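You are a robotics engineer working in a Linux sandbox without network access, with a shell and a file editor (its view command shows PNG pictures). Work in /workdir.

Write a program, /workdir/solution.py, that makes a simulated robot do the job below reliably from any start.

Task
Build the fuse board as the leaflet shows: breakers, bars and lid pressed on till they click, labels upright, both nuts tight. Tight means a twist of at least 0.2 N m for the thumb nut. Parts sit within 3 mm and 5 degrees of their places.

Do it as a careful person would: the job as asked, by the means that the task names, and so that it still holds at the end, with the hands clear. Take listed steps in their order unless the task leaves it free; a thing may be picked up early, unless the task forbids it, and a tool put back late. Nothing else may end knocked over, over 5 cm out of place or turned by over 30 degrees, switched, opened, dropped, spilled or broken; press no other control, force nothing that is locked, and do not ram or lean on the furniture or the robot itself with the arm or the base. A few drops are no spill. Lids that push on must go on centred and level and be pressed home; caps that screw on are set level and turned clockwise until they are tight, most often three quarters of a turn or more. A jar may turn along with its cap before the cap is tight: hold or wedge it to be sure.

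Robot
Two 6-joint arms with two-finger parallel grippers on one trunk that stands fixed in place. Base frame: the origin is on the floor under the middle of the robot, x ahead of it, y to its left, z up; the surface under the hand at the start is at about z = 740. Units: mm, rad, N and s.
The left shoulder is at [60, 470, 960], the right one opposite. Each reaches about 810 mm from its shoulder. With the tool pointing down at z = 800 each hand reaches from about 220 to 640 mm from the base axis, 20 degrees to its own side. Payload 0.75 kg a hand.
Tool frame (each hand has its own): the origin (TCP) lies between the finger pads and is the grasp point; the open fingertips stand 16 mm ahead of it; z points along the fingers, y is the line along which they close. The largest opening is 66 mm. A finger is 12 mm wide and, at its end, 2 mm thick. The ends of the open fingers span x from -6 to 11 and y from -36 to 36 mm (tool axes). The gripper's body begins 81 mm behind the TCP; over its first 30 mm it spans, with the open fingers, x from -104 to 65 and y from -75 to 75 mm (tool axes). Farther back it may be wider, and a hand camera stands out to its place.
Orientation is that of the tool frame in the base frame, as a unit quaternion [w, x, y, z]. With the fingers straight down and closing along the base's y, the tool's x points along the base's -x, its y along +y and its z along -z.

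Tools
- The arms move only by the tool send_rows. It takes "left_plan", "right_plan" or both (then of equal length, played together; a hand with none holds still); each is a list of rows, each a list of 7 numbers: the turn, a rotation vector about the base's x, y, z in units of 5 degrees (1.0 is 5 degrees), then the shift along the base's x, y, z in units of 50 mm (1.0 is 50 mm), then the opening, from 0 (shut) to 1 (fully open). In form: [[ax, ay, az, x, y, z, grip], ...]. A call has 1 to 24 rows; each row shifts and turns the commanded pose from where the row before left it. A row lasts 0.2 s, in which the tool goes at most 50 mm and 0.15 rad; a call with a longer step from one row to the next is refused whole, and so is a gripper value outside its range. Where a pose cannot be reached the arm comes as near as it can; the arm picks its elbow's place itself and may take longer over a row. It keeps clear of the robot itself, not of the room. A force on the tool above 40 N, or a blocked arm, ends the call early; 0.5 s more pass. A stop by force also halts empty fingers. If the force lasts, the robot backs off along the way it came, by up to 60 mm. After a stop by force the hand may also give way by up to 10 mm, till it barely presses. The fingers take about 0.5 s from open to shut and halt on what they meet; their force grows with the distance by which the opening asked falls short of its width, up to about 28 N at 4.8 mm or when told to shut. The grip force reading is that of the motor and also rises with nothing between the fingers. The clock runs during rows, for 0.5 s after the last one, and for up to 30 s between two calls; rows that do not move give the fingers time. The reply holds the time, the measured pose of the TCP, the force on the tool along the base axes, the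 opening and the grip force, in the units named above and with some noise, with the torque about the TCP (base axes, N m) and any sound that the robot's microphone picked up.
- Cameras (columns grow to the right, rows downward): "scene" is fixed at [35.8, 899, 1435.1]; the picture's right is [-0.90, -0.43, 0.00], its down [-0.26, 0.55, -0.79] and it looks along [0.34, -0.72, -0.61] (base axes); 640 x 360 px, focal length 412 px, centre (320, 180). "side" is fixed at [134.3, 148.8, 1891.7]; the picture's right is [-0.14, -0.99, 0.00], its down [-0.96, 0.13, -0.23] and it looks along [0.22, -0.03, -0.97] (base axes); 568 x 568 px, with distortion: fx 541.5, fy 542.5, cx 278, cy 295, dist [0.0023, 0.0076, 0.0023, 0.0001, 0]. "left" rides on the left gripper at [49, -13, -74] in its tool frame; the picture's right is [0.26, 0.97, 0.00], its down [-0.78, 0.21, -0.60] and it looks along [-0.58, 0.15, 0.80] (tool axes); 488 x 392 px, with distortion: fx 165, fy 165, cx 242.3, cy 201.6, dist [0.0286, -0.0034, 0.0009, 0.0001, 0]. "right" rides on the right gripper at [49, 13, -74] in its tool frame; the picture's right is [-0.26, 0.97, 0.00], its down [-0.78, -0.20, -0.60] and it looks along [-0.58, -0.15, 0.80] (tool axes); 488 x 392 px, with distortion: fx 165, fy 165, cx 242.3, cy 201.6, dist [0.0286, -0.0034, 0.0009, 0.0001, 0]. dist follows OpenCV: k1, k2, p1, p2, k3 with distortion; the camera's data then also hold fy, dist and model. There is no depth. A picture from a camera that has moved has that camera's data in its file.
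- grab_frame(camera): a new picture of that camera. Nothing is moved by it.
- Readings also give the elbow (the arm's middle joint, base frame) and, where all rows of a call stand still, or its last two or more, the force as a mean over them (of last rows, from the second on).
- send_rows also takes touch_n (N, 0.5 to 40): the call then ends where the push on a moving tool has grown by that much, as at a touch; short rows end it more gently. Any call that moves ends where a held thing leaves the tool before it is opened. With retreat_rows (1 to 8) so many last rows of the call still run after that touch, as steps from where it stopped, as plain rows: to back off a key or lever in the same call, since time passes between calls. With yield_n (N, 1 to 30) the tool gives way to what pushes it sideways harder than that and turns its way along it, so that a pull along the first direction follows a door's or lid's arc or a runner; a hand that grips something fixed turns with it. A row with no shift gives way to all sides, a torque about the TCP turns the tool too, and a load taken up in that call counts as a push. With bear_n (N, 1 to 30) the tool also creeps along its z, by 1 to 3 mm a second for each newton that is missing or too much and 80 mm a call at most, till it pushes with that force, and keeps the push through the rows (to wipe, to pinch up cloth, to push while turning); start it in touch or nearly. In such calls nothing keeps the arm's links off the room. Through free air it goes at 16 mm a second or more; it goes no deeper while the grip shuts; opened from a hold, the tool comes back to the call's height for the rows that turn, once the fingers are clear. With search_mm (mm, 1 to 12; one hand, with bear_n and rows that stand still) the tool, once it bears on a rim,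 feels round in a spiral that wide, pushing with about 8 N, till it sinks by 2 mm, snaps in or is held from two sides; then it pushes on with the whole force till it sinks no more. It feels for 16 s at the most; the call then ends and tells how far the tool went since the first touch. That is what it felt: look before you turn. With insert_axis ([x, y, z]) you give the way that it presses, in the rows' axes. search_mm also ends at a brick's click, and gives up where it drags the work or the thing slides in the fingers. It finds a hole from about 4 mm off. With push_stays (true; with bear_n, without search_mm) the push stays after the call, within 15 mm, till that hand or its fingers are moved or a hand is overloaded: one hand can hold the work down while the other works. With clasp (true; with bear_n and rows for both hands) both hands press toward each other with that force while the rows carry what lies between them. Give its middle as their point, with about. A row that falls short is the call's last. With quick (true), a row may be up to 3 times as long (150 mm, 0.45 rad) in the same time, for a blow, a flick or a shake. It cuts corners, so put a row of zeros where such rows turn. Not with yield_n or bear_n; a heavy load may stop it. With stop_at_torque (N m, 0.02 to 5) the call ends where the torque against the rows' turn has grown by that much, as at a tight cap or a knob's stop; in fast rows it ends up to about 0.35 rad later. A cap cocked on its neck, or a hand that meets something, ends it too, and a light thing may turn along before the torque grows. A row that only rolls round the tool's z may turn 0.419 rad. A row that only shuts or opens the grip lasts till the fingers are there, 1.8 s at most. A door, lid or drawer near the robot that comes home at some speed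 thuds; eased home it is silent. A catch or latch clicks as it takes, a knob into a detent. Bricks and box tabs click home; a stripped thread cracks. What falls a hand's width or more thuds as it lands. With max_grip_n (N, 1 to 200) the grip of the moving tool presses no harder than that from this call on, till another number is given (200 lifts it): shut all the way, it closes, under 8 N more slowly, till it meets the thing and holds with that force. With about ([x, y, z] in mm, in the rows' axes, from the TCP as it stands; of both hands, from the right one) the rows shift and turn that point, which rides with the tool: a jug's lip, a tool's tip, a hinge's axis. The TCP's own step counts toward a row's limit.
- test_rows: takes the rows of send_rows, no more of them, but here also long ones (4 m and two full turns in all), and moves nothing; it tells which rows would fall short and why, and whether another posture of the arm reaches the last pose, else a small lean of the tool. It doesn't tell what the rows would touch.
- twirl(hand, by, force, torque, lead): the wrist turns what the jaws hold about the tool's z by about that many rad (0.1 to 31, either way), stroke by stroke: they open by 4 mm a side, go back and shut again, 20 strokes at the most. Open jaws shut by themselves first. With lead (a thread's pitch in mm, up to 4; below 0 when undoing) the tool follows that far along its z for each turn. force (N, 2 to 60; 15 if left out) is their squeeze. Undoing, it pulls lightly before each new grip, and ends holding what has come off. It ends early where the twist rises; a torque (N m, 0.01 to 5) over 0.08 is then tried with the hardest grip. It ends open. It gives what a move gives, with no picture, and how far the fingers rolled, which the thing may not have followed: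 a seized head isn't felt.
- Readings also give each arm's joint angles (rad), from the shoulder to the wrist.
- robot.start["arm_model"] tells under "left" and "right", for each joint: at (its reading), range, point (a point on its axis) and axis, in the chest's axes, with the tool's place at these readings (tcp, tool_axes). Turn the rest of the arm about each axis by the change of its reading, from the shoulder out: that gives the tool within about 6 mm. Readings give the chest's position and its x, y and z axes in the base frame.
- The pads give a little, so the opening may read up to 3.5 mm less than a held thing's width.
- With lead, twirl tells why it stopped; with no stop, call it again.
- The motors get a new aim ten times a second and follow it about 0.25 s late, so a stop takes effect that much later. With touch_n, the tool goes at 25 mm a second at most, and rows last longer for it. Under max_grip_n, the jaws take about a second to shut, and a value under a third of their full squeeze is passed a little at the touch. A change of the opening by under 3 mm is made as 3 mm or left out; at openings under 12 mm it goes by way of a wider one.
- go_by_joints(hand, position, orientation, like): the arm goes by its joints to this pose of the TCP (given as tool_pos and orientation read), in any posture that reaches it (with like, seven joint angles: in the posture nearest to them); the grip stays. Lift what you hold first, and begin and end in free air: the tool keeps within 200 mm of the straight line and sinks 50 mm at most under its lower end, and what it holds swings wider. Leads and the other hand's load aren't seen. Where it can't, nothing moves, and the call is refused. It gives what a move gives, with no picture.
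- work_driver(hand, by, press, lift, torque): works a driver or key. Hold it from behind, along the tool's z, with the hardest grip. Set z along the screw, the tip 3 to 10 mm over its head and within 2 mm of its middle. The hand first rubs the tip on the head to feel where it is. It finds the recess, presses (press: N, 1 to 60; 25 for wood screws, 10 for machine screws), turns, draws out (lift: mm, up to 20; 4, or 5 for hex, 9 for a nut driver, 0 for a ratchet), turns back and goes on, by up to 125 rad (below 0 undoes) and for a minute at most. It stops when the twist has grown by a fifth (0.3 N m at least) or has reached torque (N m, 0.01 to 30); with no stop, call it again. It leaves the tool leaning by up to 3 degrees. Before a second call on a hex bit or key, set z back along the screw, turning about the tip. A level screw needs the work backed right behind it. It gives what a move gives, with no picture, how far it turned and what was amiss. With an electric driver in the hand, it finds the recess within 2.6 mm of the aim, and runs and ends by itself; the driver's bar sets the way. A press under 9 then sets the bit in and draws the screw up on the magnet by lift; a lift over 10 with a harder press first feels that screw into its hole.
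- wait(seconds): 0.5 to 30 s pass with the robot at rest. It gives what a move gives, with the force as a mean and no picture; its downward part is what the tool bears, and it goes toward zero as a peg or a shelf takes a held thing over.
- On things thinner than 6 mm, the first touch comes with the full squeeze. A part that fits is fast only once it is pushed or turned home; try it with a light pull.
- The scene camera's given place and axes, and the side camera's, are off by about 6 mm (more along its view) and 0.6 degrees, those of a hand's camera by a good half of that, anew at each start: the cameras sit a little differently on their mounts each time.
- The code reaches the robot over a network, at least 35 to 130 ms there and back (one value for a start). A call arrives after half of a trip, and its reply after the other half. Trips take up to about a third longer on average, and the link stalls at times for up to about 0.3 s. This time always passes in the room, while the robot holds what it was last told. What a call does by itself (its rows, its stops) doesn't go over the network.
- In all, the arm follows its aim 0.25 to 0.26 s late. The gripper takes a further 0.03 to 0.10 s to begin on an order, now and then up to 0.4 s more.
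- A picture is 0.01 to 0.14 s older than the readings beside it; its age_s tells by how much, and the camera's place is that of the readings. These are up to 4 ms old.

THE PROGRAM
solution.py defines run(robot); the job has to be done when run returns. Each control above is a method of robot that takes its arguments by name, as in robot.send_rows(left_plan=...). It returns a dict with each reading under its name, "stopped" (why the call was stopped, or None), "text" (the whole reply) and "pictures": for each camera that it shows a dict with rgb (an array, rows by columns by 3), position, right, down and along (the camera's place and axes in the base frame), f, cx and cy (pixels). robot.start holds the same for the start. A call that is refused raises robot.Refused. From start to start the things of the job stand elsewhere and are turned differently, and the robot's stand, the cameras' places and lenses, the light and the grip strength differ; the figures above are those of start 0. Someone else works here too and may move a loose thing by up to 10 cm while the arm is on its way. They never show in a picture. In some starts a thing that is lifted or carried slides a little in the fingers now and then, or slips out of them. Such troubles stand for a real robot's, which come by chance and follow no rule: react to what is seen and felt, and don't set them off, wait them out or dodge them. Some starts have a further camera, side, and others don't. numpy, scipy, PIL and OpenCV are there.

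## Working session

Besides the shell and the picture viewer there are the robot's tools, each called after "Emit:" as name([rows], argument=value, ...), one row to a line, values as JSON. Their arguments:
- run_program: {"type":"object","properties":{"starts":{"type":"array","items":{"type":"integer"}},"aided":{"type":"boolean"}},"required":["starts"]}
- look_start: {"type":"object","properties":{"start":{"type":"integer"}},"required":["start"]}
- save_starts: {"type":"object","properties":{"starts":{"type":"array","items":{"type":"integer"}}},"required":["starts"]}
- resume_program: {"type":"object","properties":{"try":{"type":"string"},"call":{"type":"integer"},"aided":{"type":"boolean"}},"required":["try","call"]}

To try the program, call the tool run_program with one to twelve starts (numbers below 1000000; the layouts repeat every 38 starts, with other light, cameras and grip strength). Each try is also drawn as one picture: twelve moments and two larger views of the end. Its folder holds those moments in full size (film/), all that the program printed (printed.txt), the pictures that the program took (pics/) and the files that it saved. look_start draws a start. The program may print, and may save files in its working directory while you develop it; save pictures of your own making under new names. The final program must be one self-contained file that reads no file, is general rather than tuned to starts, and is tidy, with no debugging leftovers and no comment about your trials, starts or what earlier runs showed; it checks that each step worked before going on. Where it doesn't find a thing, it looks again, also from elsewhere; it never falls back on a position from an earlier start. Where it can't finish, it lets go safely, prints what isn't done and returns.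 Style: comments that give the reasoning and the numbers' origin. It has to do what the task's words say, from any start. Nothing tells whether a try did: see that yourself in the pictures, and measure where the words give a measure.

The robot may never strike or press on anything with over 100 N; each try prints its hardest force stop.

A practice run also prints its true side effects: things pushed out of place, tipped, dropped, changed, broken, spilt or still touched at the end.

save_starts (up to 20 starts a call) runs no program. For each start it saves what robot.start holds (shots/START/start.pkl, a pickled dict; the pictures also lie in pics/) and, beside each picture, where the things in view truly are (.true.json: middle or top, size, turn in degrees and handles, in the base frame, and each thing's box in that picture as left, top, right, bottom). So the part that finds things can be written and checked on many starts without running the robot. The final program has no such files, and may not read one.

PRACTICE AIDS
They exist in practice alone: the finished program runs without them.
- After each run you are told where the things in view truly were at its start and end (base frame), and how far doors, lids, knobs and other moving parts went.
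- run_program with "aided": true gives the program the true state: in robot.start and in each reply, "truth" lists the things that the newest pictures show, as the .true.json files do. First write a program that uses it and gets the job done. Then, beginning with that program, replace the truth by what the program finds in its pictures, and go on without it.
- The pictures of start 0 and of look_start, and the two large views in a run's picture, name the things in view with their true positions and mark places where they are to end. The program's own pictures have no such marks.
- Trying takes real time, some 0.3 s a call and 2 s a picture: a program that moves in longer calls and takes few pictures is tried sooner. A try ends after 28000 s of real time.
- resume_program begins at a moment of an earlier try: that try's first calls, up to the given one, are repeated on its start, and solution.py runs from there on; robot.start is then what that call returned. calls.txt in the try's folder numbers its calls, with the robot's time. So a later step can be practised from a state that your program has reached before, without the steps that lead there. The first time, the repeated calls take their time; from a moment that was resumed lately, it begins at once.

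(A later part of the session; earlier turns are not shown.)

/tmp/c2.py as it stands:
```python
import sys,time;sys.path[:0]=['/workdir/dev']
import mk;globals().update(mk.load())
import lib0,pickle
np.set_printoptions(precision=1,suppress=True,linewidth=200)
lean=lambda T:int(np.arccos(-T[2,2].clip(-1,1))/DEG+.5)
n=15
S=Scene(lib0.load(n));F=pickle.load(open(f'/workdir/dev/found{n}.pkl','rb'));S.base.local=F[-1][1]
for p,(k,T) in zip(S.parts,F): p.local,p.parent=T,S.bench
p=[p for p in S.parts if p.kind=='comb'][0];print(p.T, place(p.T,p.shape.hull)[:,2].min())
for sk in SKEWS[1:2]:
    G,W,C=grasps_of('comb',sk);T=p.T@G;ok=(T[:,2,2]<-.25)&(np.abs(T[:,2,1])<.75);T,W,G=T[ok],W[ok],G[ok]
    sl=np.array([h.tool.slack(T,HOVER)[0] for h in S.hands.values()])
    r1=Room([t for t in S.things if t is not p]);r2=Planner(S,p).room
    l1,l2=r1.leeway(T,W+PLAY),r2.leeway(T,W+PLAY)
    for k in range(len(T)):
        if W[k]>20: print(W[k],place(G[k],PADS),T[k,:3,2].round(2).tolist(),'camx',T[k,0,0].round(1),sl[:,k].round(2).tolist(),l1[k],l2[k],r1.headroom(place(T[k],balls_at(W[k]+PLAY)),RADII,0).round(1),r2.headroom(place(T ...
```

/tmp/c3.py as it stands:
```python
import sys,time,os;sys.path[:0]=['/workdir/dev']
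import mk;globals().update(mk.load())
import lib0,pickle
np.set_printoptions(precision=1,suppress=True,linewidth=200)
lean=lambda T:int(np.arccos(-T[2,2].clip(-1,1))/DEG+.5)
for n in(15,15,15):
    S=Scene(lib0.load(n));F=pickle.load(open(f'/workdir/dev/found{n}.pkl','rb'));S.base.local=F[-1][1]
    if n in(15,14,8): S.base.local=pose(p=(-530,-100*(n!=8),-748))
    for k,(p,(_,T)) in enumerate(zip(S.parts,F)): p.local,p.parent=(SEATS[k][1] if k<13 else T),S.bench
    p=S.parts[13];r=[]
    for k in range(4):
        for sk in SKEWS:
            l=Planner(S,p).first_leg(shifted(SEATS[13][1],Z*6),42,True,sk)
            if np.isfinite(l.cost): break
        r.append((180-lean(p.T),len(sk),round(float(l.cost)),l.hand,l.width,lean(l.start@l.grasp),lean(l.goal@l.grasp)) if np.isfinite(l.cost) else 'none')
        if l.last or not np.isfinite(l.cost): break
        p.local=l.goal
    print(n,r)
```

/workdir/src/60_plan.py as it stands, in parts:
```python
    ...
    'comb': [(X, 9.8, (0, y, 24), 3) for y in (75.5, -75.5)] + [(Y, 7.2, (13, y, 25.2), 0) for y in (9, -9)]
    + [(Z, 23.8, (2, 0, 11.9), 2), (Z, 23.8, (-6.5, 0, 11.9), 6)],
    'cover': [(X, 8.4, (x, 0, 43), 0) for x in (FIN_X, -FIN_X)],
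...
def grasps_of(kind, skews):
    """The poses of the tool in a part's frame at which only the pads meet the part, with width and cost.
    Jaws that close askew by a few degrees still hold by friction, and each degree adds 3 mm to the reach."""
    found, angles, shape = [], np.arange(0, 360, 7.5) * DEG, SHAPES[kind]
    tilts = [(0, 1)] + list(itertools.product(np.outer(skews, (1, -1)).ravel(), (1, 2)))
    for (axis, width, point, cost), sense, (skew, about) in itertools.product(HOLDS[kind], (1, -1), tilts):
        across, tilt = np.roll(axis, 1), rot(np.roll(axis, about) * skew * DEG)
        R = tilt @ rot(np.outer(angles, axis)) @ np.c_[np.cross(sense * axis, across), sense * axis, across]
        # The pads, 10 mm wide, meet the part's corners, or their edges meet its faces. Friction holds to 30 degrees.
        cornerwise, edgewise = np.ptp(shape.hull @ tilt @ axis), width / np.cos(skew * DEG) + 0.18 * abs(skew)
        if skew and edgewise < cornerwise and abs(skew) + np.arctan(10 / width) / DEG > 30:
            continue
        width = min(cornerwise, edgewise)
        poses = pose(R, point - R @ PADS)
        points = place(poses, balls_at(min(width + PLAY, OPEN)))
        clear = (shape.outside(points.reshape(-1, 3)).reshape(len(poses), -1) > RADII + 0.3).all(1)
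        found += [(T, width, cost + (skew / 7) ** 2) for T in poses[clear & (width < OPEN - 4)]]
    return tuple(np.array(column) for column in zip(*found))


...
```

```bash
cd /workdir; sed -i 's|np.arctan(10 / width) / DEG > 30|np.arctan(10 / width) / DEG > 31|; s|Friction holds to 30 degrees|Friction holds to 31 degrees|; s/(-6.5, 0, 11.9), 6)/(-5.5, 0, 11.9), 6)/' src/60_plan.py; ./py /tmp/c2.py | grep "\[-5.5" | awk '$NF>0' | head -8; ./py /tmp/c3.py; sed -n '/^def grasps_of/,/return tuple/p' src/60_plan.py | grep -n "width"
```

```text
25.47389622594311 [-5.5  0.  11.9] [-0.47, -0.05, -0.88] camx 0.1 [0.33, -1.0] 1 1 1.7 1.7
25.47389622594311 [-5.5  0.  11.9] [-0.45, -0.18, -0.88] camx 0.2 [0.39, -1.0] 1 1 0.7 0.7
25.47389622594311 [-5.5  0.  11.9] [-0.42, -0.31, -0.85] camx 0.2 [0.38, -1.0] 1 1 0.8 0.8
25.47389622594311 [-5.5  0.  11.9] [-0.39, -0.43, -0.81] camx 0.3 [0.33, -1.0] 0 0 0.2 0.2
25.47389622594311 [-5.5  0.  11.9] [-0.47, 0.08, -0.88] camx 0.0 [0.25, -0.04] 2 2 0.9 0.9
25.47389622594311 [-5.5  0.  11.9] [-0.47, -0.05, -0.88] camx -0.1 [0.32, -0.22] 1 1 1.7 1.7
25.47389622594311 [-5.5  0.  11.9] [-0.45, -0.18, -0.88] camx -0.2 [0.38, -1.0] 1 1 0.8 0.8
25.47389622594311 [-5.5  0.  11.9] [-0.39, -0.43, -0.81] camx -0.3 [0.33, -1.0] 0 0 0.1 0.1
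15 [(54, 2, 34, 'left', np.float64(25.47389622594311), 29, 29), (54, 0, 11, 'left', np.float64(7.2), 24, 30)]
15 [(54, 2, 34, 'left', np.float64(25.47389622594311), 29, 29), (54, 0, 10, 'left', np.float64(7.2), 31, 23)]
15 [(54, 2, 34, 'left', np.float64(25.47389622594311), 29, 29), (54, 0, 10, 'left', np.float64(7.2), 17, 38)]
2:    """The poses of the tool in a part's frame at which only the pads meet the part, with width and cost.
6:    for (axis, width, point, cost), sense, (skew, about) in itertools.product(HOLDS[kind], (1, -1), tilts):
10:        cornerwise, edgewise = np.ptp(shape.hull @ tilt @ axis), width / np.cos(skew * DEG) + 0.18 * abs(skew)
11:        if skew and edgewise < cornerwise and abs(skew) + np.arctan(10 / width) / DEG > 31:
13:        width = min(cornerwise, edgewise)
15:        points = place(poses, balls_at(min(width + PLAY, OPEN)))
17:        found += [(T, width, cost + (skew / 7) ** 2) for T in poses[clear & (width < OPEN - 4)]]
```

Emit:
run_program(starts=[52,40,53,46])

```text
start 52: the program ran to its end; ended at 737 s after 336 calls; force stops 0; side effects: none; picture: runs/015_start52/film.png
truly, at the start (base frame, mm): cable grommet middle [330.0, -33.0, 746.0], turned 121.0 degrees; cable grommet middle [448.0, -107.0, 759.0], turned -7.0 degrees; cable grommet middle [332.0, 153.0, 755.0], turned -4.0 degrees; spacer sleeve middle [379.0, -204.0, 768.0], turned -123.0 degrees; spacer sleeve middle [592.0, -257.0, 768.0], turned -163.0 degrees; front cover middle [571.0, 461.0, 773.0], turned 106.0 degrees; neutral bar middle [380.0, 79.0, 755.0], turned -156.0 degrees; earth bar middle [349.0, -252.0, 755.0], turned -146.0 degrees; main switch middle [665.0, -358.0, 765.0], turned -90.0 degrees; trip switch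 middle [518.0, -165.0, 786.0], turned -90.0 degrees; orange breaker middle [628.0, -215.0, 786.0], turned -90.0 degrees; blue breaker middle [518.0, -315.0, 786.0], turned -90.0 degrees; blue breaker middle [628.0, -155.0, 786.0], turned -90.0 degrees; green breaker middle [518.0, -270.0, 786.0], turned -90.0 degrees; green breaker middle [518.0, -225.0, 786.0], turned -90.0 degrees; blanking module middle [347.0, -113.0, 757.0], turned -180.0 degrees
truly, at the end (base frame, mm): cable grommet middle [408.0, -199.0, 754.0], turned 115.0 degrees; cable grommet middle [437.0, -93.0, 759.0], turned -7.0 degrees; cable grommet middle [431.0, 267.0, 759.0], turned 26.0 degrees; spacer sleeve middle [368.0, -191.0, 768.0], turned -122.0 degrees; spacer sleeve middle [582.0, -246.0, 768.0], turned -164.0 degrees; front cover middle [570.0, 64.0, 801.0], turned -91.0 degrees; neutral bar middle [371.0, 92.0, 755.0], turned -156.0 degrees; earth bar middle [634.0, 15.0, 769.0], turned -90.0 degrees; main switch middle [662.0, -371.0, 763.0], turned -98.0 degrees; trip switch middle [507.0, -152.0, 786.0], turned -90.0 degrees; orange breaker middle [617.0, -204.0, 786.0], turned -91.0 degrees; blue breaker middle [507.0, -303.0, 786.0], turned -90.0 degrees; blue breaker middle [617.0, -144.0, 786.0], turned -91.0 degrees; green breaker middle [507.0, -258.0, 786.0], turned -90.0 degrees; green breaker middle [508.0, -212.0, 786.0], turned -90.0 degrees; blanking module middle [393.0, 7.0, 757.0], turned -77.0 degrees
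27 mat: the fingers missed their hold
42 mat: the grommet is not where it was
224 nut: the left arm fell short: stopped in row 4 (left hand): the held thing left the tool; the commanded pose is now the measured one
235 nut: the nut is not where it was
335 mat: the left arm can not reach there
336 The fuse board is built.
336 end t 737 wall 1360 wait 1277 pics 64

start 40: the program ran to its end; ended at 775 s after 401 calls; force stops 2, the hardest at 44 N; side effects: fb cover is still touched; picture: runs/015_start40/film.png
truly, at the start (base frame, mm): cable grommet middle [445.0, 219.0, 759.0], turned -117.0 degrees; cable grommet middle [383.0, 177.0, 755.0], turned 4.0 degrees; cable grommet middle [391.0, 58.0, 758.0], turned 16.0 degrees; spacer sleeve middle [494.0, -278.0, 768.0], turned 14.0 degrees; spacer sleeve middle [746.0, -366.0, 760.0], turned 59.0 degrees; front cover middle [699.0, 426.0, 773.0], turned -7.0 degrees; neutral bar middle [498.0, 214.0, 755.0], turned 59.0 degrees; earth bar middle [387.0, -166.0, 753.0], turned 128.0 degrees; main switch middle [390.0, -248.0, 764.0], turned 180.0 degrees; trip switch middle [461.0, -137.0, 766.0], turned 5.0 degrees; orange breaker middle [678.0, -215.0, 786.0], turned -90.0 degrees; blue breaker middle [568.0, -315.0, 786.0], turned -90.0 degrees; blue breaker middle [678.0, -155.0, 786.0], turned -90.0 degrees; green breaker middle [568.0, -270.0, 786.0], turned -90.0 degrees; green breaker middle [568.0, -225.0, 786.0], turned -90.0 degrees; blanking module middle [637.0, -373.0, 753.0], turned -95.0 degrees
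truly, at the end (base frame, mm): cable grommet middle [349.0, 269.0, 759.0], turned -117.0 degrees; cable grommet middle [389.0, 342.0, 759.0], turned 6.0 degrees; cable grommet middle [469.0, 302.0, 759.0], turned 73.0 degrees; spacer sleeve middle [408.0, -233.0, 768.0], turned 16.0 degrees; spacer sleeve middle [746.0, -366.0, 760.0], turned 59.0 degrees; front cover middle [533.0, 106.0, 818.0], turned 89.0 degrees; neutral bar middle [406.0, 262.0, 755.0], turned 58.0 degrees; earth bar middle [338.0, 73.0, 755.0], turned 102.0 degrees; main switch middle [476.0, -105.0, 766.0], turned -91.0 degrees; trip switch middle [370.0, -91.0, 766.0], turned 6.0 degrees; orange breaker middle [589.0, -168.0, 786.0], turned -90.0 degrees; blue breaker middle [482.0, -269.0, 786.0], turned -89.0 degrees; blue breaker middle [588.0, -107.0, 786.0], turned -90.0 degrees; green breaker middle [481.0, -223.0, 786.0], turned -89.0 degrees; green breaker middle [480.0, -178.0, 786.0], turned -89.0 degrees; blanking module middle [616.0, -364.0, 749.0], turned 107.0 degrees
117 earth: the place for the earth is taken
133 earth: the left arm fell short: stopped in row 6 (left hand): the force on the tool passed its limit at 44 N (the readings are from after the stop); the commanded pose is now the measured one
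151 earth: something is under the earth
165 earth: the earth is not where it was
173 earth: the place for the earth is taken
189 earth: the left arm fell short: stopped in row 6 (left hand): the force on the tool passed its limit at 40 N (the readings are from after the stop); the commanded pose is now the measured one
199 SKIPPED earth
275 cover: the cover does not go into its seat
295 cover: the fingers missed their hold
304 cover: the cover has turned in the fingers
396 cover: the cover does not go into its seat
400 ^^^^^^^^^^^^^^^^^^^^^^^^^^^^^^^^^^^^^^^^^^^^^^^^^^^^^^
  File "/workdir/src/50_motion.py", line 50, in call
    self.note(getattr(self.robot, control)(**arguments))
              ~~~~~~~~~~~~~~~~~~~~~~~~~~~~^^^^^^^^^^^^^
  File "/workdir/dev/h.py", line 16, in call
    t=time.time();r=f(**kw);s.wait_s+=time.time()-t;s.n+=1;s.t=r.get('t',s.t);s.pics+=name=='grab_frame'
                    ~^^^^^^
           ~~~~~~~~~~~~^^
    nap()
    ~~~^^
       ~~~~~~~~~~~~~^^^^^^^^^^^^^^^^^^^^
  File "/workdir/dev/h.py", line 141, in alarm
    def alarm(*a): raise KeyboardInterrupt('watchdog')
                   ^^^^^^^^^^^^^^^^^^^^^^^^^^^^^^^^^^^
KeyboardInterrupt: watchdog

400 end t 774 wall 1500 wait 1294 pics 90

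start 53: the program ran to its end; ended at 249 s after 150 calls; force stops 0; side effects: none; picture: runs/015_start53/film.png
truly, at the start (base frame, mm): cable grommet middle [355.0, -13.0, 759.0], turned -97.0 degrees; cable grommet middle [504.0, 280.0, 759.0], turned 122.0 degrees; cable grommet middle [389.0, 111.0, 759.0], turned -172.0 degrees; spacer sleeve middle [490.0, -153.0, 768.0], turned -137.0 degrees; spacer sleeve middle [376.0, -220.0, 768.0], turned -166.0 degrees; front cover middle [587.0, 426.0, 773.0], turned -10.0 degrees; neutral bar middle [401.0, 218.0, 755.0], turned -41.0 degrees; earth bar middle [585.0, -324.0, 755.0], turned 90.0 degrees; main switch middle [658.0, -296.0, 763.0], turned 0.0 degrees; trip switch middle [404.0, -118.0, 766.0], turned -7.0 degrees; orange breaker middle [578.0, -215.0, 786.0], turned -90.0 degrees; blue breaker middle [468.0, -315.0, 786.0], turned -90.0 degrees; blue breaker middle [578.0, -155.0, 786.0], turned -90.0 degrees; green breaker middle [468.0, -270.0, 786.0], turned -90.0 degrees; green breaker middle [468.0, -225.0, 786.0], turned -90.0 degrees; blanking module middle [369.0, -299.0, 757.0], turned -83.0 degrees
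truly, at the end (base frame, mm): cable grommet middle [358.0, -7.0, 759.0], turned -97.0 degrees; cable grommet middle [508.0, 286.0, 759.0], turned 122.0 degrees; spacer sleeve middle [493.0, -149.0, 768.0], turned -136.0 degrees; spacer sleeve middle [379.0, -216.0, 768.0], turned -166.0 degrees; front cover middle [533.0, 54.0, 801.0], turned 91.0 degrees; neutral bar middle [406.0, 224.0, 755.0], turned -41.0 degrees; earth bar middle [597.0, 8.0, 769.0], turned 90.0 degrees; main switch middle [674.0, -296.0, 762.0], turned 0.0 degrees; trip switch middle [407.0, -113.0, 766.0], turned -9.0 degrees; orange breaker middle [581.0, -211.0, 786.0], turned -90.0 degrees; blue breaker middle [471.0, -311.0, 786.0], turned -90.0 degrees; blue breaker middle [581.0, -151.0, 786.0], turned -90.0 degrees; green breaker middle [471.0, -266.0, 786.0], turned -90.0 degrees; green breaker middle [471.0, -221.0, 786.0], turned -90.0 degrees; blanking module middle [372.0, -295.0, 757.0], turned -84.0 degrees; comb busbar middle [352.0, 169.0, 753.0], turned -90.0 degrees
150 The fuse board is built.
150 end t 249 wall 439 wait 390 pics 45

start 46: the program ran to its end; ended at 671 s after 366 calls; force stops 0; side effects: none; picture: runs/015_start46/film.png
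truly, at the start (base frame, mm): cable grommet middle [358.0, 326.0, 759.0], turned 102.0 degrees; cable grommet middle [325.0, 101.0, 746.0], turned 55.0 degrees; cable grommet middle [358.0, 246.0, 759.0], turned 118.0 degrees; spacer sleeve middle [594.0, -404.0, 768.0], turned -159.0 degrees; spacer sleeve middle [437.0, -81.0, 768.0], turned -41.0 degrees; front cover middle [580.0, 315.0, 773.0], turned -90.0 degrees; neutral bar middle [384.0, -5.0, 755.0], turned 68.0 degrees; earth bar middle [541.0, -419.0, 752.0], turned 35.0 degrees; main switch middle [707.0, -335.0, 763.0], turned 0.0 degrees; trip switch middle [510.0, -204.0, 766.0], turned -175.0 degrees; orange breaker middle [628.0, -265.0, 786.0], turned -90.0 degrees; blue breaker middle [518.0, -365.0, 786.0], turned -90.0 degrees; blue breaker middle [628.0, -205.0, 786.0], turned -90.0 degrees; green breaker middle [518.0, -320.0, 786.0], turned -90.0 degrees; green breaker middle [518.0, -275.0, 786.0], turned -90.0 degrees; blanking module middle [408.0, -165.0, 757.0], turned 100.0 degrees
truly, at the end (base frame, mm): cable grommet middle [308.0, 316.0, 759.0], turned 104.0 degrees; cable grommet middle [329.0, 96.0, 754.0], turned 70.0 degrees; cable grommet middle [311.0, 235.0, 759.0], turned 120.0 degrees; spacer sleeve middle [578.0, -404.0, 768.0], turned -157.0 degrees; spacer sleeve middle [404.0, -88.0, 768.0], turned -38.0 degrees; front cover middle [540.0, -1.0, 801.0], turned -88.0 degrees; neutral bar middle [348.0, -14.0, 755.0], turned 71.0 degrees; earth bar middle [607.0, -46.0, 769.0], turned 92.0 degrees; main switch middle [704.0, -334.0, 761.0], turned -17.0 degrees; trip switch middle [482.0, -208.0, 766.0], turned 180.0 degrees; orange breaker middle [604.0,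 -263.0, 786.0], turned -87.0 degrees; blue breaker middle [499.0, -368.0, 786.0], turned -87.0 degrees; blue breaker middle [600.0, -203.0, 786.0], turned -87.0 degrees; green breaker middle [497.0, -323.0, 786.0], turned -87.0 degrees; green breaker middle [495.0, -278.0, 786.0], turned -87.0 degrees; blanking module middle [379.0, -174.0, 757.0], turned 82.0 degrees
70 earth: the earth is not where it was
72 earth: the earth is not where it was
182 nut: the fingers missed the nut
189 nut: the fingers missed the nut
196 nut: the fingers missed the nut
201 nut: the left arm can not reach there
283 nut: the nut does not go into its seat
357 nut: the fingers missed the nut
365 nut: the right arm can not reach there
365 mat: no hand can drag the cover
365 mat: no hand can drag the cover
365 mat: no hand can drag the cover
365 mat: no hand can drag the cover
365 mat: no hand can drag the cover
365 mat: no hand can drag the cover
365 mat: no hand can drag the cover
365 mat: no hand can drag the cover
365 mat: no hand can drag the cover
365 mat: no hand can drag the cover
365 mat: no hand can drag the cover
365 mat: no hand can drag the cover
365 mat: no hand can drag the cover
365 mat: no hand can drag the cover
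365 mat: no hand can drag the cover
365 mat: no hand can drag the cover
366 The fuse board is built.
366 end t 671 wall 1363 wait 1297 pics 73
```

```bash
cd /workdir; for s in 52 53 46 40; do echo "#### $s"; grep "slide\|slid\|pull\|register" runs/015_start$s/out.txt | cut -c1-190; done
```

```text
#### 52
  77 == slide housing [-52.4  53.   -0. ] t 164 [('main', array([  81.7, -407.2,   17.8])), ('nut', array([  11.4, -414.7,    3.1]))]
  84     pull [-5.6  5.7 -9. ] F [ 25.1 -18.9  -3.4] 17.6 mat [582.2  46.7 747.7] yaw -0.3 housing [ 0.9 -1.   0.1][ 0.   0.  -0.1]
  85     register 3 True 0.52 [-0.4 -2.2  0. ][-0.  -0.   0.1] [-0.3 -0.   0. ][-0.  0. -0.]
  86     pull [-5.6  5.7 -9. ] F [ 23.7 -17.5  -3.7] 17.6 mat [570.2  58.3 747.8] yaw -0.3 housing [-0.2 -0.5  0.2][ 0.   0.  -0.3]
  87     register 3 True 0.56 [ 0.4  2.6 -0.1][ 0.   0.  -0.2] [-0.2 -0.   0. ][-0.   0.  -0.1]
  88     pull [-5.3  6.  -9. ] F [ 23.4 -17.8  -5.2] 17.6 mat [557.3  68.9 747.9] yaw -0.1 housing [-0.9 -0.1  0.2][ 0.   0.  -0.3]
  89     register 3 True 0.58 [-0.6 -0.  -0. ][-0. -0. -0.] [-0.1  0.   0. ][0. 0. 0.]
  90     pull [-5.1  6.2 -9. ] F [ 21.1 -17.9  -4.5] 17.6 mat [546.2  80.3 748. ] yaw -0.0 housing [-1.6  0.3  0.2][ 0.   0.  -0.4]
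  91     register 3 True 0.57 [ 0.1 -1.3 -0. ][-0.  -0.   0.1] [0. 0. 0.][0. 0. 0.]
  92     pull [-4.2  6.8 -9. ] F [ 20.5 -19.4  -5.2] 17.6 mat [535.2  91.7 748. ] yaw -0.1 housing [-2.3  0.9  0.2][ 0.   0.  -0.4]
  93     register 3 True 0.57 [ 0.  -0.7 -0. ][ 0.  -0.   0.1] [ 0.1  0.1 -0. ][ 0.  -0.   0.1]
 102   slid, left [ 0.1  0.9 -0. ] yaw -0.0 housing [-3.1  2.2  0.2][ 0.   0.  -0.3] table [ 53.  -51.9  -0.5][ 0.  -0.  -0.3]
 104     register 2 True 0.61 [ 3.  -3.3 -0. ][ 0.  -0.   0.4] [-0. -0.  0.][ 0. -0.  0.]
 120     register 2 True 0.57 [2.7 2.  0.1][-0.   0.   0.1] [ 1.1 -0.  -0. ][ 0.  -0.  -0.1]
 120     register 1 False 0.66 [ 0.2 -0.1 -0. ][-0. -0.  0.] [ 0.5 -1.1  0. ][ 0.3 -0.3  0.8]
 127     register 2 True 0.59 [ 0.3 -2.  -0. ][ 0.  -0.   0.5] [-0.  0. -0.][-0.  0.  0.]
 161     register 3 True 0.56 [-29.6   4.8  -0. ][-0.  -0.  -0.4] [ 1.2 -0.1  0. ][-0.   0.  -0.3]
 161     register 2 False 0.41 [0. 0. 0.][0. 0. 0.] [0. 0. 0.][0. 0. 0.]
 318 == slide cover [ 54.  -48.9  -0. ] t 704 [('main', array([  96.9, -426.8,   15.2]))]
 325     pull [ 5.9 -5.4 -9. ] F [-20.4  17.   10.3] 9.6 mat [530.2  97.5 746.9] yaw -0.4 housing [-1.5  2.3  0.2][ 0.2 -0.5 -0.1]
 326     register 7 True 0.62 [-0.6 -2.1 -0. ][-0.   0.   0.1] [ 0.  -0.1 -0. ][-0.  0.  0.]
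 327     pull [ 5.8 -5.5 -9. ] F [-26.8  24.4  10.6] 9.6 mat [541.7  88.6 746.9] yaw -0.6 housing [-0.9  1.6  0.1][ 0.1 -0.5 -0.1]
 328     register 7 True 0.64 [ 0.2 -0.7 -0.1][-0.   0.   0.1] [ 0.2 -0.  -0. ][-0.  0.  0.]
 329     pull [ 5.7 -5.6 -9. ] F [-28.8  24.6   9.6] 9.6 mat [552.5  79.1 746.9] yaw -0.7 housing [-0.2  0.9  0.1][ 0.1 -0.4 -0.1]
 330     register 7 True 0.63 [-0.2 -0.5 -0. ][-0. -0. -0.] [ 0.1 -0.  -0. ][-0.  0.  0.]
 331     pull [ 5.5 -5.8 -9. ] F [-27.6  25.2   9.4] 9.6 mat [563.6  69.7 747. ] yaw -0.6 housing [0.4 0.4 0.1][ 0.1 -0.4 -0.1]
 332     register 7 True 0.62 [ 0.2 -2.2 -0. ][-0.   0.   0.2] [ 0.1 -0.  -0. ][-0.  0.  0.]
 335   slid, left [  8.7 -11.6  -0. ] yaw -0.7 housing [ 1.2 -0.5  0.1][ 0.1 -0.4 -0.2] table [  6.2 -17.9  -0.7][0.  0.  0.7]
#### 53
  36 == slide housing [-0.5 47.7 -0. ] t 74 [('main', array([ 126.9, -345.5,   14.3])), ('nut', array([ -66.6, -417.2,   -0.1]))]
  42     pull [-0.1  8.  -9. ] F [ 15.  -23.3  -3.3] 17.8 mat [530.7  52.6 747.7] yaw 0.4 housing [-0.1 -0.2 -0. ][ 0.  0. -0.]
  43     register 3 True 0.52 [-0.4 -0.8  0.5][-0.  -0.  -0.1] [-0.1 -0.  -0. ][-0. -0. -0.]
  44     pull [ 1.2  7.9 -9. ] F [ 16.  -25.5  -3.6] 17.8 mat [525.3  65.9 747.2] yaw 0.7 housing [-0.5  0.3 -0. ][-0.   0.  -0.2]
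  45     register 3 True 0.52 [ 0.3 -1.5 -0. ][0.  0.  0.2] [ 0. -0.  0.][-0.  0. -0.]
  46     pull [ 2.4  7.6 -9. ] F [ 13.2 -23.6  -3. ] 17.8 mat [522.4  75.4 747.3] yaw 0.5 housing [-0.7  0.7 -0. ][-0.   0.  -0.2]
  48     pull [ 3.6  7.1 -9. ] F [ 10.7 -25.4  -3.5] 17.8 mat [521.8  83.5 747.4] yaw 0.4 housing [-0.7  1.1 -0. ][-0.   0.  -0.2]
  50     pull [ 6.7 10.  -9. ] F [  2.8 -20.1  -3.8] 17.8 mat [521.9  87.7 747.4] yaw 0.3 housing [-0.8  1.4 -0. ][-0.   0.  -0.2]
  52     pull [ 9.9 12.6 -9. ] F [-10.2 -10.8  -5.2] 17.8 mat [524.5  93.  747.4] yaw 0.2 housing [-0.6  1.8 -0. ][-0.   0.  -0.1]
  62   slid, left [0.4 2.2 0. ] yaw 0.1 housing [ 0.1  3.  -0. ][-0.  0.  0.] table [  1.4 -46.1   0.3][-0.  -0.   0.3]
 121 == slide cover [  0.2 -45.    0. ] t 210 [('main', array([ 136.5, -360.5,   13.6])), ('nut', array([ -66.2, -463.4,    0.7]))]
 127     pull [ 0. -8. -9.] F [-20.2  30.5  13. ] 9.6 mat [530.4  97.9 747.6] yaw 0.1 housing [-0.1  3.1 -0.1][0. 0. 0.]
 129     pull [ -0.8 -12.   -9. ] F [-17.7  29.3   9.8] 9.6 mat [533.4  92.3 747.8] yaw -0.1 housing [ 0.4  2.7 -0.1][0.  0.  0.2]
 130     register 5 True 0.56 [-0.5  2.8 -0. ][-0.   0.  -0.2] [ 0.  -0.2 -0. ][-0. -0.  0.]
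 131     pull [ -2.4 -11.8  -9. ] F [-15.   29.9  11.5] 9.6 mat [536.5  81.4 748.1] yaw -0.0 housing [ 0.6  1.4 -0.1][0.  0.  0.4]
 132     register 5 True 0.57 [-0.3 -0.4 -0. ][-0.  0. -0.] [ 0.  -0.1 -0. ][ 0.  0. -0.]
 133     pull [ -4.4 -11.2  -9. ] F [-15.8  32.8  12.2] 9.6 mat [538.2  71.7 748.2] yaw 0.0 housing [ 0.8  1.2 -0.1][0.  0.  0.4]
 135     pull [ -7.9 -13.9  -9. ] F [-6.8 28.3 10.1] 9.6 mat [537.8  65.1 748.2] yaw 0.1 housing [ 0.8  1.1 -0.1][0.  0.  0.4]
 137     pull [-13.1 -15.1  -9. ] F [12.8 14.4  7.2] 9.6 mat [536.   58.6 748.2] yaw 0.0 housing [ 0.3  1.  -0.1][0.  0.  0.6]
 139     pull [-15.8 -18.   -9. ] F [ 2.2 27.2  8.7] 9.6 mat [536.   58.5 748.2] yaw 0.0 housing [-0.1  1.2 -0.1][0.  0.  0.6]
 149   slid, left [-4.7 -5.4 -0. ] yaw 0.1 housing [-1.1  0.7 -0.1][0.  0.  0.4] table [-3.3 -5.1 -0.4][-0.1  0.   0.5]
#### 46
  31 == slide housing [-51.2   3.5  -0. ] t 62 [('earth', array([ -43.9, -417.8,    4.5])), ('main', array([ 121.8, -333.1,   17.5])), ('lid', array([-167.1,  321.8,   12.3]))]
  39     pull [-8.   0.7 -9. ] F [31.6 12.6 -2.9] 17.6 mat [580.7  -4.8 747.2] yaw -0.4 housing [-0.2 -0.1 -0. ][-0.  -0.  -0.1]
  40     register 3 True 0.53 [-1.   5.8  0.1][ 0.  -0.  -0.6] [-0.2 -0.   0. ][-0.  0.  0.]
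  41     pull [-7.8  1.8 -9. ] F [30.7 11.5 -3.5] 17.6 mat [568.3  -8.9 747.4] yaw 0.0 housing [-1.  -0.9  0. ][-0.  -0.   0.1]
  42     register 3 True 0.53 [ 0.6  4.  -0.1][ 0.  -0.  -0.5] [-0. -0.  0.][-0.  0. -0.]
  43     pull [-7.4  3.1 -9. ] F [29.5 10.4 -4.6] 17.6 mat [557.5 -11.5 747.6] yaw 0.5 housing [-1.7 -1.1  0. ][-0.  -0.   0.2]
  44     register 3 True 0.53 [ 0.4  2.3 -0. ][ 0.  -0.  -0.3] [ 0. -0. -0.][-0. -0. -0.]
  45     pull [-6.5  4.7 -9. ] F [28.2  7.9 -4.3] 17.6 mat [548.  -12.7 747.7] yaw 0.7 housing [-2.2 -1.3  0. ][-0.  -0.   0.2]
  47     pull [-8.1  8.8 -9. ] F [24.8  2.  -3.5] 17.6 mat [542.8 -13.3 747.7] yaw 1.1 housing [-2.4 -1.4  0. ][-0.  -0.   0.2]
  49     pull [-7.8 14.  -9. ] F [  1.2 -23.1   9.8] 17.6 mat [536.6 -11.2 747.7] yaw 1.4 housing [-2.5 -1.   0. ][-0.  -0.   0.2]
  51     pull [-9.5 17.6 -9. ] F [  1.  -25.5   7.8] 17.6 mat [536.1 -10.8 747.7] yaw 1.5 housing [-2.6 -0.7  0. ][-0.  -0.   0.2]
  53     pull [-10.8  21.4  -9. ] F [  0.8 -26.9   7.6] 17.6 mat [535.8 -10.7 747.8] yaw 1.4 housing [-2.6 -0.6  0. ][-0.  -0.   0.1]
  55     pull [-11.6  25.5  -9. ] F [ 13.3 -17.4   0.7] 17.6 mat [534.8  -9.8 747.7] yaw 1.5 housing [-2.7 -0.4  0. ][-0.  -0.   0.1]
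  67   slid, left [-2.9  8.8  0. ] yaw 1.6 housing [-3.1  0.1  0. ][-0. -0.  0.] table [46.4  3.3 -0.3][ 0.  -0.  -1.9]
  79     register 2 True 0.59 [ 3.8  2.5 -0.1][-0.  -0.  -0.3] [ 1.5 -0.7  0. ][-0. -0.  1.]
  85     register 2 True 0.64 [2.8 0.5 0.1][-0.   0.  -0.2] [ 0.9 -0.4 -0. ][ 0.  -0.  -0.9]
  91     register 2 True 0.61 [-1.8  0.8 -0. ][-0.  -0.  -0.2] [0.2 0.  0. ][0.  0.  0.1]
 198     register 4 True 0.54 [ 0.7 -2.3 -0. ][-0.  -0.  -0.1] [ 0.4  0.7 -0. ][-0.   0.  -0.6]
 198     register 3 False 0.57 [ 0.1 -0.  -0. ][-0. -0. -0.] [3.4 2.8 0.4][ 2.  -0.2  0.5]
 203     register 4 True 0.62 [4.6 3.9 0. ][ 0.  -0.  -0.4] [-2.6 -0.2  0.7][-0.3  0.1 -0.7]
 218     register 5 True 0.61 [-3.3 -0.8 -0. ][-0. -0.  0.] [-0.4 -0.6  0. ][0.  0.1 0.3]
 289     register 5 True 0.66 [ 1.  -1.3  0.1][ 0.   0.  -0.2] [-0.1 -0.   0. ][-0.1 -0.   1.1]
 295     register 5 True 0.66 [-1.1 -4.   0.1][-0.   0.   0.6] [-1.4 -0.1  0. ][-0.1 -0.  -0.1]
 359     register 5 True 0.58 [-8.3 -8.1  0. ][-0.   0.  -0.1] [-1.5 -0.4 -0.1][-0.  -0.   0.6]
 365 == slide cover [39.9 -7.   0. ] t 668 [('main', array([ 145.4, -333.9,   13.5]))]
 365   slid, left [39.9 -7.   0. ] yaw 2.0 housing [-0.8  1.7  2.5][1.2 0.3 0.4] table [52.8 53.1 -0.3][ 0.  -0.  -2.1]
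 365 == slide cover [39.9 -7.   0. ] t 668 [('main', array([ 145.4, -333.9,   13.5]))]
 365   slid, left [39.9 -7.   0. ] yaw 2.0 housing [-0.8  1.7  2.5][1.2 0.3 0.4] table [52.8 53.1 -0.3][ 0.  -0.  -2.1]
 365 == slide cover [39.9 -7.   0. ] t 668 [('main', array([ 145.4, -333.9,   13.5]))]
 365   slid, left [39.9 -7.   0. ] yaw 2.0 housing [-0.8  1.7  2.5][1.2 0.3 0.4] table [52.8 53.1 -0.3][ 0.  -0.  -2.1]
 365 == slide cover [39.9 -7.   0. ] t 668 [('main', array([ 145.4, -333.9,   13.5]))]
 365   slid, left [39.9 -7.   0. ] yaw 2.0 housing [-0.8  1.7  2.5][1.2 0.3 0.4] table [52.8 53.1 -0.3][ 0.  -0.  -2.1]
 365 == slide cover [39.9 -7.   0. ] t 668 [('main', array([ 145.4, -333.9,   13.5]))]
 365   slid, left [39.9 -7.   0. ] yaw 2.0 housing [-0.8  1.7  2.5][1.2 0.3 0.4] table [52.8 53.1 -0.3][ 0.  -0.  -2.1]
 365 == slide cover [39.9 -7.   0. ] t 668 [('main', array([ 145.4, -333.9,   13.5]))]
 365   slid, left [39.9 -7.   0. ] yaw 2.0 housing [-0.8  1.7  2.5][1.2 0.3 0.4] table [52.8 53.1 -0.3][ 0.  -0.  -2.1]
 365 == slide cover [39.9 -7.   0. ] t 668 [('main', array([ 145.4, -333.9,   13.5]))]
 365   slid, left [39.9 -7.   0. ] yaw 2.0 housing [-0.8  1.7  2.5][1.2 0.3 0.4] table [52.8 53.1 -0.3][ 0.  -0.  -2.1]
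 365 == slide cover [39.9 -7.   0. ] t 668 [('main', array([ 145.4, -333.9,   13.5]))]
 365   slid, left [39.9 -7.   0. ] yaw 2.0 housing [-0.8  1.7  2.5][1.2 0.3 0.4] table [52.8 53.1 -0.3][ 0.  -0.  -2.1]
 365 == slide cover [39.9 -7.   0. ] t 668 [('main', array([ 145.4, -333.9,   13.5]))]
 365   slid, left [39.9 -7.   0. ] yaw 2.0 housing [-0.8  1.7  2.5][1.2 0.3 0.4] table [52.8 53.1 -0.3][ 0.  -0.  -2.1]
 365 == slide cover [39.9 -7.   0. ] t 668 [('main', array([ 145.4, -333.9,   13.5]))]
 365   slid, left [39.9 -7.   0. ] yaw 2.0 housing [-0.8  1.7  2.5][1.2 0.3 0.4] table [52.8 53.1 -0.3][ 0.  -0.  -2.1]
 365 == slide cover [39.9 -7.   0. ] t 668 [('main', array([ 145.4, -333.9,   13.5]))]
 365   slid, left [39.9 -7.   0. ] yaw 2.0 housing [-0.8  1.7  2.5][1.2 0.3 0.4] table [52.8 53.1 -0.3][ 0.  -0.  -2.1]
 365 == slide cover [39.9 -7.   0. ] t 668 [('main', array([ 145.4, -333.9,   13.5]))]
 365   slid, left [39.9 -7.   0. ] yaw 2.0 housing [-0.8  1.7  2.5][1.2 0.3 0.4] table [52.8 53.1 -0.3][ 0.  -0.  -2.1]
 365 == slide cover [39.9 -7.   0. ] t 668 [('main', array([ 145.4, -333.9,   13.5]))]
 365   slid, left [39.9 -7.   0. ] yaw 2.0 housing [-0.8  1.7  2.5][1.2 0.3 0.4] table [52.8 53.1 -0.3][ 0.  -0.  -2.1]
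 365 == slide cover [39.9 -7.   0. ] t 668 [('main', array([ 145.4, -333.9,   13.5]))]
 365   slid, left [39.9 -7.   0. ] yaw 2.0 housing [-0.8  1.7  2.5][1.2 0.3 0.4] table [52.8 53.1 -0.3][ 0.  -0.  -2.1]
 365 == slide cover [39.9 -7.   0. ] t 668 [('main', array([ 145.4, -333.9,   13.5]))]
 365   slid, left [39.9 -7.   0. ] yaw 2.0 housing [-0.8  1.7  2.5][1.2 0.3 0.4] table [52.8 53.1 -0.3][ 0.  -0.  -2.1]
 365 == slide cover [39.9 -7.   0. ] t 668 [('main', array([ 145.4, -333.9,   13.5]))]
 365   slid, left [39.9 -7.   0. ] yaw 2.0 housing [-0.8  1.7  2.5][1.2 0.3 0.4] table [52.8 53.1 -0.3][ 0.  -0.  -2.1]
#### 40
  68     register 2 True 0.55 [ 6.5 -5.1  0.1][-0.  -0.  -0.3] [-0.2  1.   0. ][-0.   0.  -0.4]
  68     register 1 False 0.59 [ 0. -0.  0.][-0. -0. -0.] [-5.9 14.5  0.1][-0.2 -0.  -0.3]
  72 == slide housing [-95.8  43.4   0. ] t 157 [('blank', array([   6.2, -422.2,    5.1])), ('sleeve', array([ 115.8, -415. ,   12. ])), ('cover', array([ 68.6, 375.6,  24.8])), ('nut', arr
  75     register 2 True 0.68 [-5.7 15.8  0.1][ 0.  -0.  -0.2] [ 3.2 -0.  -0.8][ 0.2 -0.1 -0.1]
  79     pull [-6.8  4.2 -9. ] F [ 27.5 -16.9   0.9] 17.7 mat [629.3  41.8 748.7] yaw 1.0 housing [-1.  17.5 -0.7][-0.3  0.4  0.1]
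  80     register 3 True 0.58 [-1.5  0.5 -0. ][-0. -0. -0.] [-0. -0.  0.][ 0.1  0.  -0. ]
  81     pull [-6.9  4.1 -9. ] F [ 26.4 -15.1   0.2] 17.7 mat [614.9  51.7 748.9] yaw 1.0 housing [-1.5 17.7 -0.5][-0.2  0.3  0. ]
  82     register 3 True 0.55 [ 0.5  0.7 -0. ][-0.  -0.  -0.1] [ 0.1 -0.  -0. ][ 0.1 -0.   0. ]
  83     pull [-6.9  4.1 -9. ] F [ 25.5 -14.4   0.2] 17.7 mat [601.   60.  748.9] yaw 1.2 housing [-2.  18.  -0.3][-0.1  0.2 -0.1]
  84     register 3 True 0.56 [ 0.3  0.5 -0. ][-0. -0. -0.] [ 0.2 -0.  -0. ][ 0. -0.  0.]
  85     pull [-6.9  4.1 -9. ] F [ 24.8 -14.6  -1.4] 17.7 mat [585.9  68.6 748.8] yaw 1.4 housing [-2.3 18.3 -0.5][-0.   0.2 -0.2]
  86     register 3 True 0.56 [ 0.8 -1.  -0. ][-0.  -0.   0.1] [0.1 0.  0. ][ 0.  -0.   0.1]
  87     pull [-6.9  4.1 -9. ] F [ 23.7 -12.8   1.1] 17.7 mat [571.5  76.5 748.8] yaw 1.5 housing [-2.6 18.8 -0.5][ 0.   0.2 -0.2]
  88     register 3 True 0.54 [ 0.5 -0.7 -0. ][-0.  -0.   0.1] [0.2 0.  0. ][ 0.  -0.   0.1]
  89     pull [-6.7  4.3 -9. ] F [ 23.9 -12.6  -1.1] 17.7 mat [556.4  84.2 748.7] yaw 1.6 housing [-2.6 19.4 -0.5][ 0.1  0.2 -0.3]
  90     register 3 True 0.55 [ 0.4 -1.2 -0. ][0.  0.  0.1] [ 0.1  0.1 -0. ][ 0.  -0.   0.1]
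  91     pull [-6.7  4.4 -9. ] F [ 22.4 -13.7  -0.8] 17.7 mat [542.   92.5 748.7] yaw 1.6 housing [-3.1 20.  -0.5][ 0.1  0.2 -0.4]
  92     register 3 True 0.54 [ 1.1 -2.  -0. ][ 0.  -0.   0.2] [0.2 0.1 0. ][ 0.  -0.   0.1]
 101     register 2 True 0.62 [  3.9 -23.5  -0. ][-0.   0.   0.6] [-0. -0. -0.][ 0.  0. -0.]
 107     register 2 True 0.60 [ 2.2 22.7 -0.1][ 0. -0. -0.] [ 0.  -0.8 -0. ][0.  0.  0.4]
 110   slid, left [4.5 8.7 0. ] yaw 1.1 housing [-4.6 22.3 -0.6][0.1 0.2 0.1] table [ 98.3 -71.5  -0.2][-0. -0. -0.]
 112     register 2 True 0.61 [ -4.2 -15.4  -0. ][0.  0.  1.3] [ 1.2 -1.2  0.2][-0.  -0.1  0.7]
 154     register 2 True 0.55 [ 5.9  3.5 -0. ][-0.  -0.  -0.4] [ 0. -0. -0.][-0.  0. -0.]
 154     register 1 False 0.50 [ 0.2 -0.  -0. ][ 0. -0.  0.] [ 0.  0. -0.][ 0.  0. -0.]
 208     register 2 True 0.52 [-0.  -0.3  0. ][-0.  0.  0.] [-0.3 -0.2 -0. ][-0.   0.  -0.1]
 208     register 1 False 0.52 [-0. -0. -0.][-0.  0. -0.] [ 0.7 -1.6  1.1][-1.  -0.4 -0.8]
 212     register 2 True 0.48 [-1.1  2.4 -0. ][ 0.   0.  -0.1] [-0.1 -0.2  0. ][-0. -0. -0.]
 212     register 1 False 0.49 [-0. -0. -0.][-0.  0. -0.] [ 1.4 -2.2  1. ][-0.8 -0.6 -0.7]
 250     register 2 True 0.39 [0. 0. 0.][0. 0. 0.] [0. 0. 0.][0. 0. 0.]
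 250     register 1 False 0.40 [0. 0. 0.][0. 0. 0.] [0. 0. 0.][0. 0. 0.]
 252     register 2 True 0.32 [0. 0. 0.][0. 0. 0.] [0. 0. 0.][0. 0. 0.]
 252     register 1 False 0.33 [0. 0. 0.][0. 0. 0.] [0. 0. 0.][0. 0. 0.]
 257     register 2 True 0.53 [ 29.3 -21.2  -0. ][-0.   0.   1.7] [-0.  -0.1 -0. ][-0.  0. -0.]
 262     register 2 True 0.48 [ 14.7 -13.6  -0. ][ 0.  -0.  -0.4] [-0.1  0.4 -0. ][0.  0.  0.1]
 286     register 2 True 0.49 [-19.2   4.8  -0. ][ 0.  -0.  -1.2] [-1.8  2.4  0. ][-0.  -0.  -1.8]
 286     register 1 False 0.40 [0. 0. 0.][0. 0. 0.] [0. 0. 0.][0. 0. 0.]
 288     register 2 True 0.48 [ -1.2 -14.9  -0. ][ 0.  -0.   2.2] [-0.2 -0.   0. ][-0.  -0.   0.2]
 290     register 2 True 0.46 [16.7 27.8 -0. ][-0.   0.  -2.4] [-0.3 -0.7 -0. ][-0.  0.  0.]
 297     register 2 True 0.44 [-37.9  24.4  -0. ][ 0.   0.  -0.5] [-0.4 -0.7 -0. ][ 0.  -0.  -0.6]
 302     register 2 True 0.65 [-17.3  -1.4  -0. ][-0.  -0.   0.1] [ 1.1  0.  -0. ][-0.  -0.  -0.1]
 315     register 2 True 0.45 [ -8.1 -28.6  -0. ][ 0.  -0.   2.8] [1.4 0.2 0. ][0.  0.  0.7]
 317     register 2 True 0.62 [ 6.2 30.5  0. ][-0.   0.  -2.8] [-0.4 -0.8 -0. ][-0.   0.  -0.1]
 319     register 2 True 0.53 [ 5.3 -9.9 -0. ][-0.  -0.   0.8] [ 0.9  0.1 -0. ][-0.   0.   0.2]
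 319     register 1 False 0.57 [ 0.2  0.4 -0. ][ 0.  0. -0.] [-3.4  3.  -0.3][-0.3 -0.2 -0.9]
 324     register 2 True 0.45 [ 1.4 -5.8  0. ][ 0.  -0.   0.6] [-0.  0.  0.][-0.  0. -0.]
 324     register 1 False 0.46 [ 0. -0.  0.][ 0. -0.  0.] [-0.7 -0.4  0.2][ 0.   0.5 -0.8]
 326     register 2 True 0.47 [-2.5  1.7  0. ][ 0.  -0.   0.2] [ 1.4  0.  -0. ][-0.  -0.   0.2]
 326     register 1 False 0.49 [ 0.1 -0.3  0. ][0. 0. 0.] [-24.5   3.9   0.2][ 0.4 -0.3 -0.1]
 331     register 2 True 0.52 [ -3.  -15.8   0. ][0.  0.  0.3] [ 2.   0.1 -0. ][ 0.  -0.   0.3]
 333     register 2 True 0.41 [0. 0. 0.][0. 0. 0.] [0. 0. 0.][0. 0. 0.]
 333     register 1 False 0.47 [1.3 0.2 0. ][-0.  0.  0.] [ 5.4 -4.7  1.7][-0.1  0.2  0.7]
 338     register 2 True 0.40 [0. 0. 0.][0. 0. 0.] [0. 0. 0.][0. 0. 0.]
 338     register 1 False 0.45 [-1.  -0.5 -0. ][0. 0. 0.] [  6.6 -12.7  -2.5][0.2 0.1 0.2]
 350     register 2 True 0.45 [ 1.6 12.6 -0. ][ 0.   0.  -0.2] [-1.8 -0.2 -0. ][ 0.  -0.  -0.2]
 350     register 1 False 0.35 [0. 0. 0.][0. 0. 0.] [0. 0. 0.][0. 0. 0.]
 355     register 2 True 0.37 [0. 0. 0.][0. 0. 0.] [0. 0. 0.][0. 0. 0.]
 355     register 1 False 0.39 [0. 0. 0.][0. 0. 0.] [0. 0. 0.][0. 0. 0.]
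 360     register 2 True 0.29 [0. 0. 0.][0. 0. 0.] [0. 0. 0.][0. 0. 0.]
 360     register 1 False 0.43 [0.  0.4 0. ][-0. -0. -0.] [-27.9  -4.1   0.5][0.2 0.1 0.3]
 364     register 2 True 0.38 [0. 0. 0.][0. 0. 0.] [0. 0. 0.][0. 0. 0.]
 364     register 1 False 0.45 [-0.1  0.2 -0. ][ 0. -0. -0.] [12.1 -3.5 -0.5][0.7 0.1 0.2]
 369     register 2 True 0.39 [0. 0. 0.][0. 0. 0.] [0. 0. 0.][0. 0. 0.]
 369     register 1 False 0.44 [-0.1  0.   0. ][-0. -0. -0.] [12.7 14.7 -0. ][ 0.2  0.2 -0.3]
```

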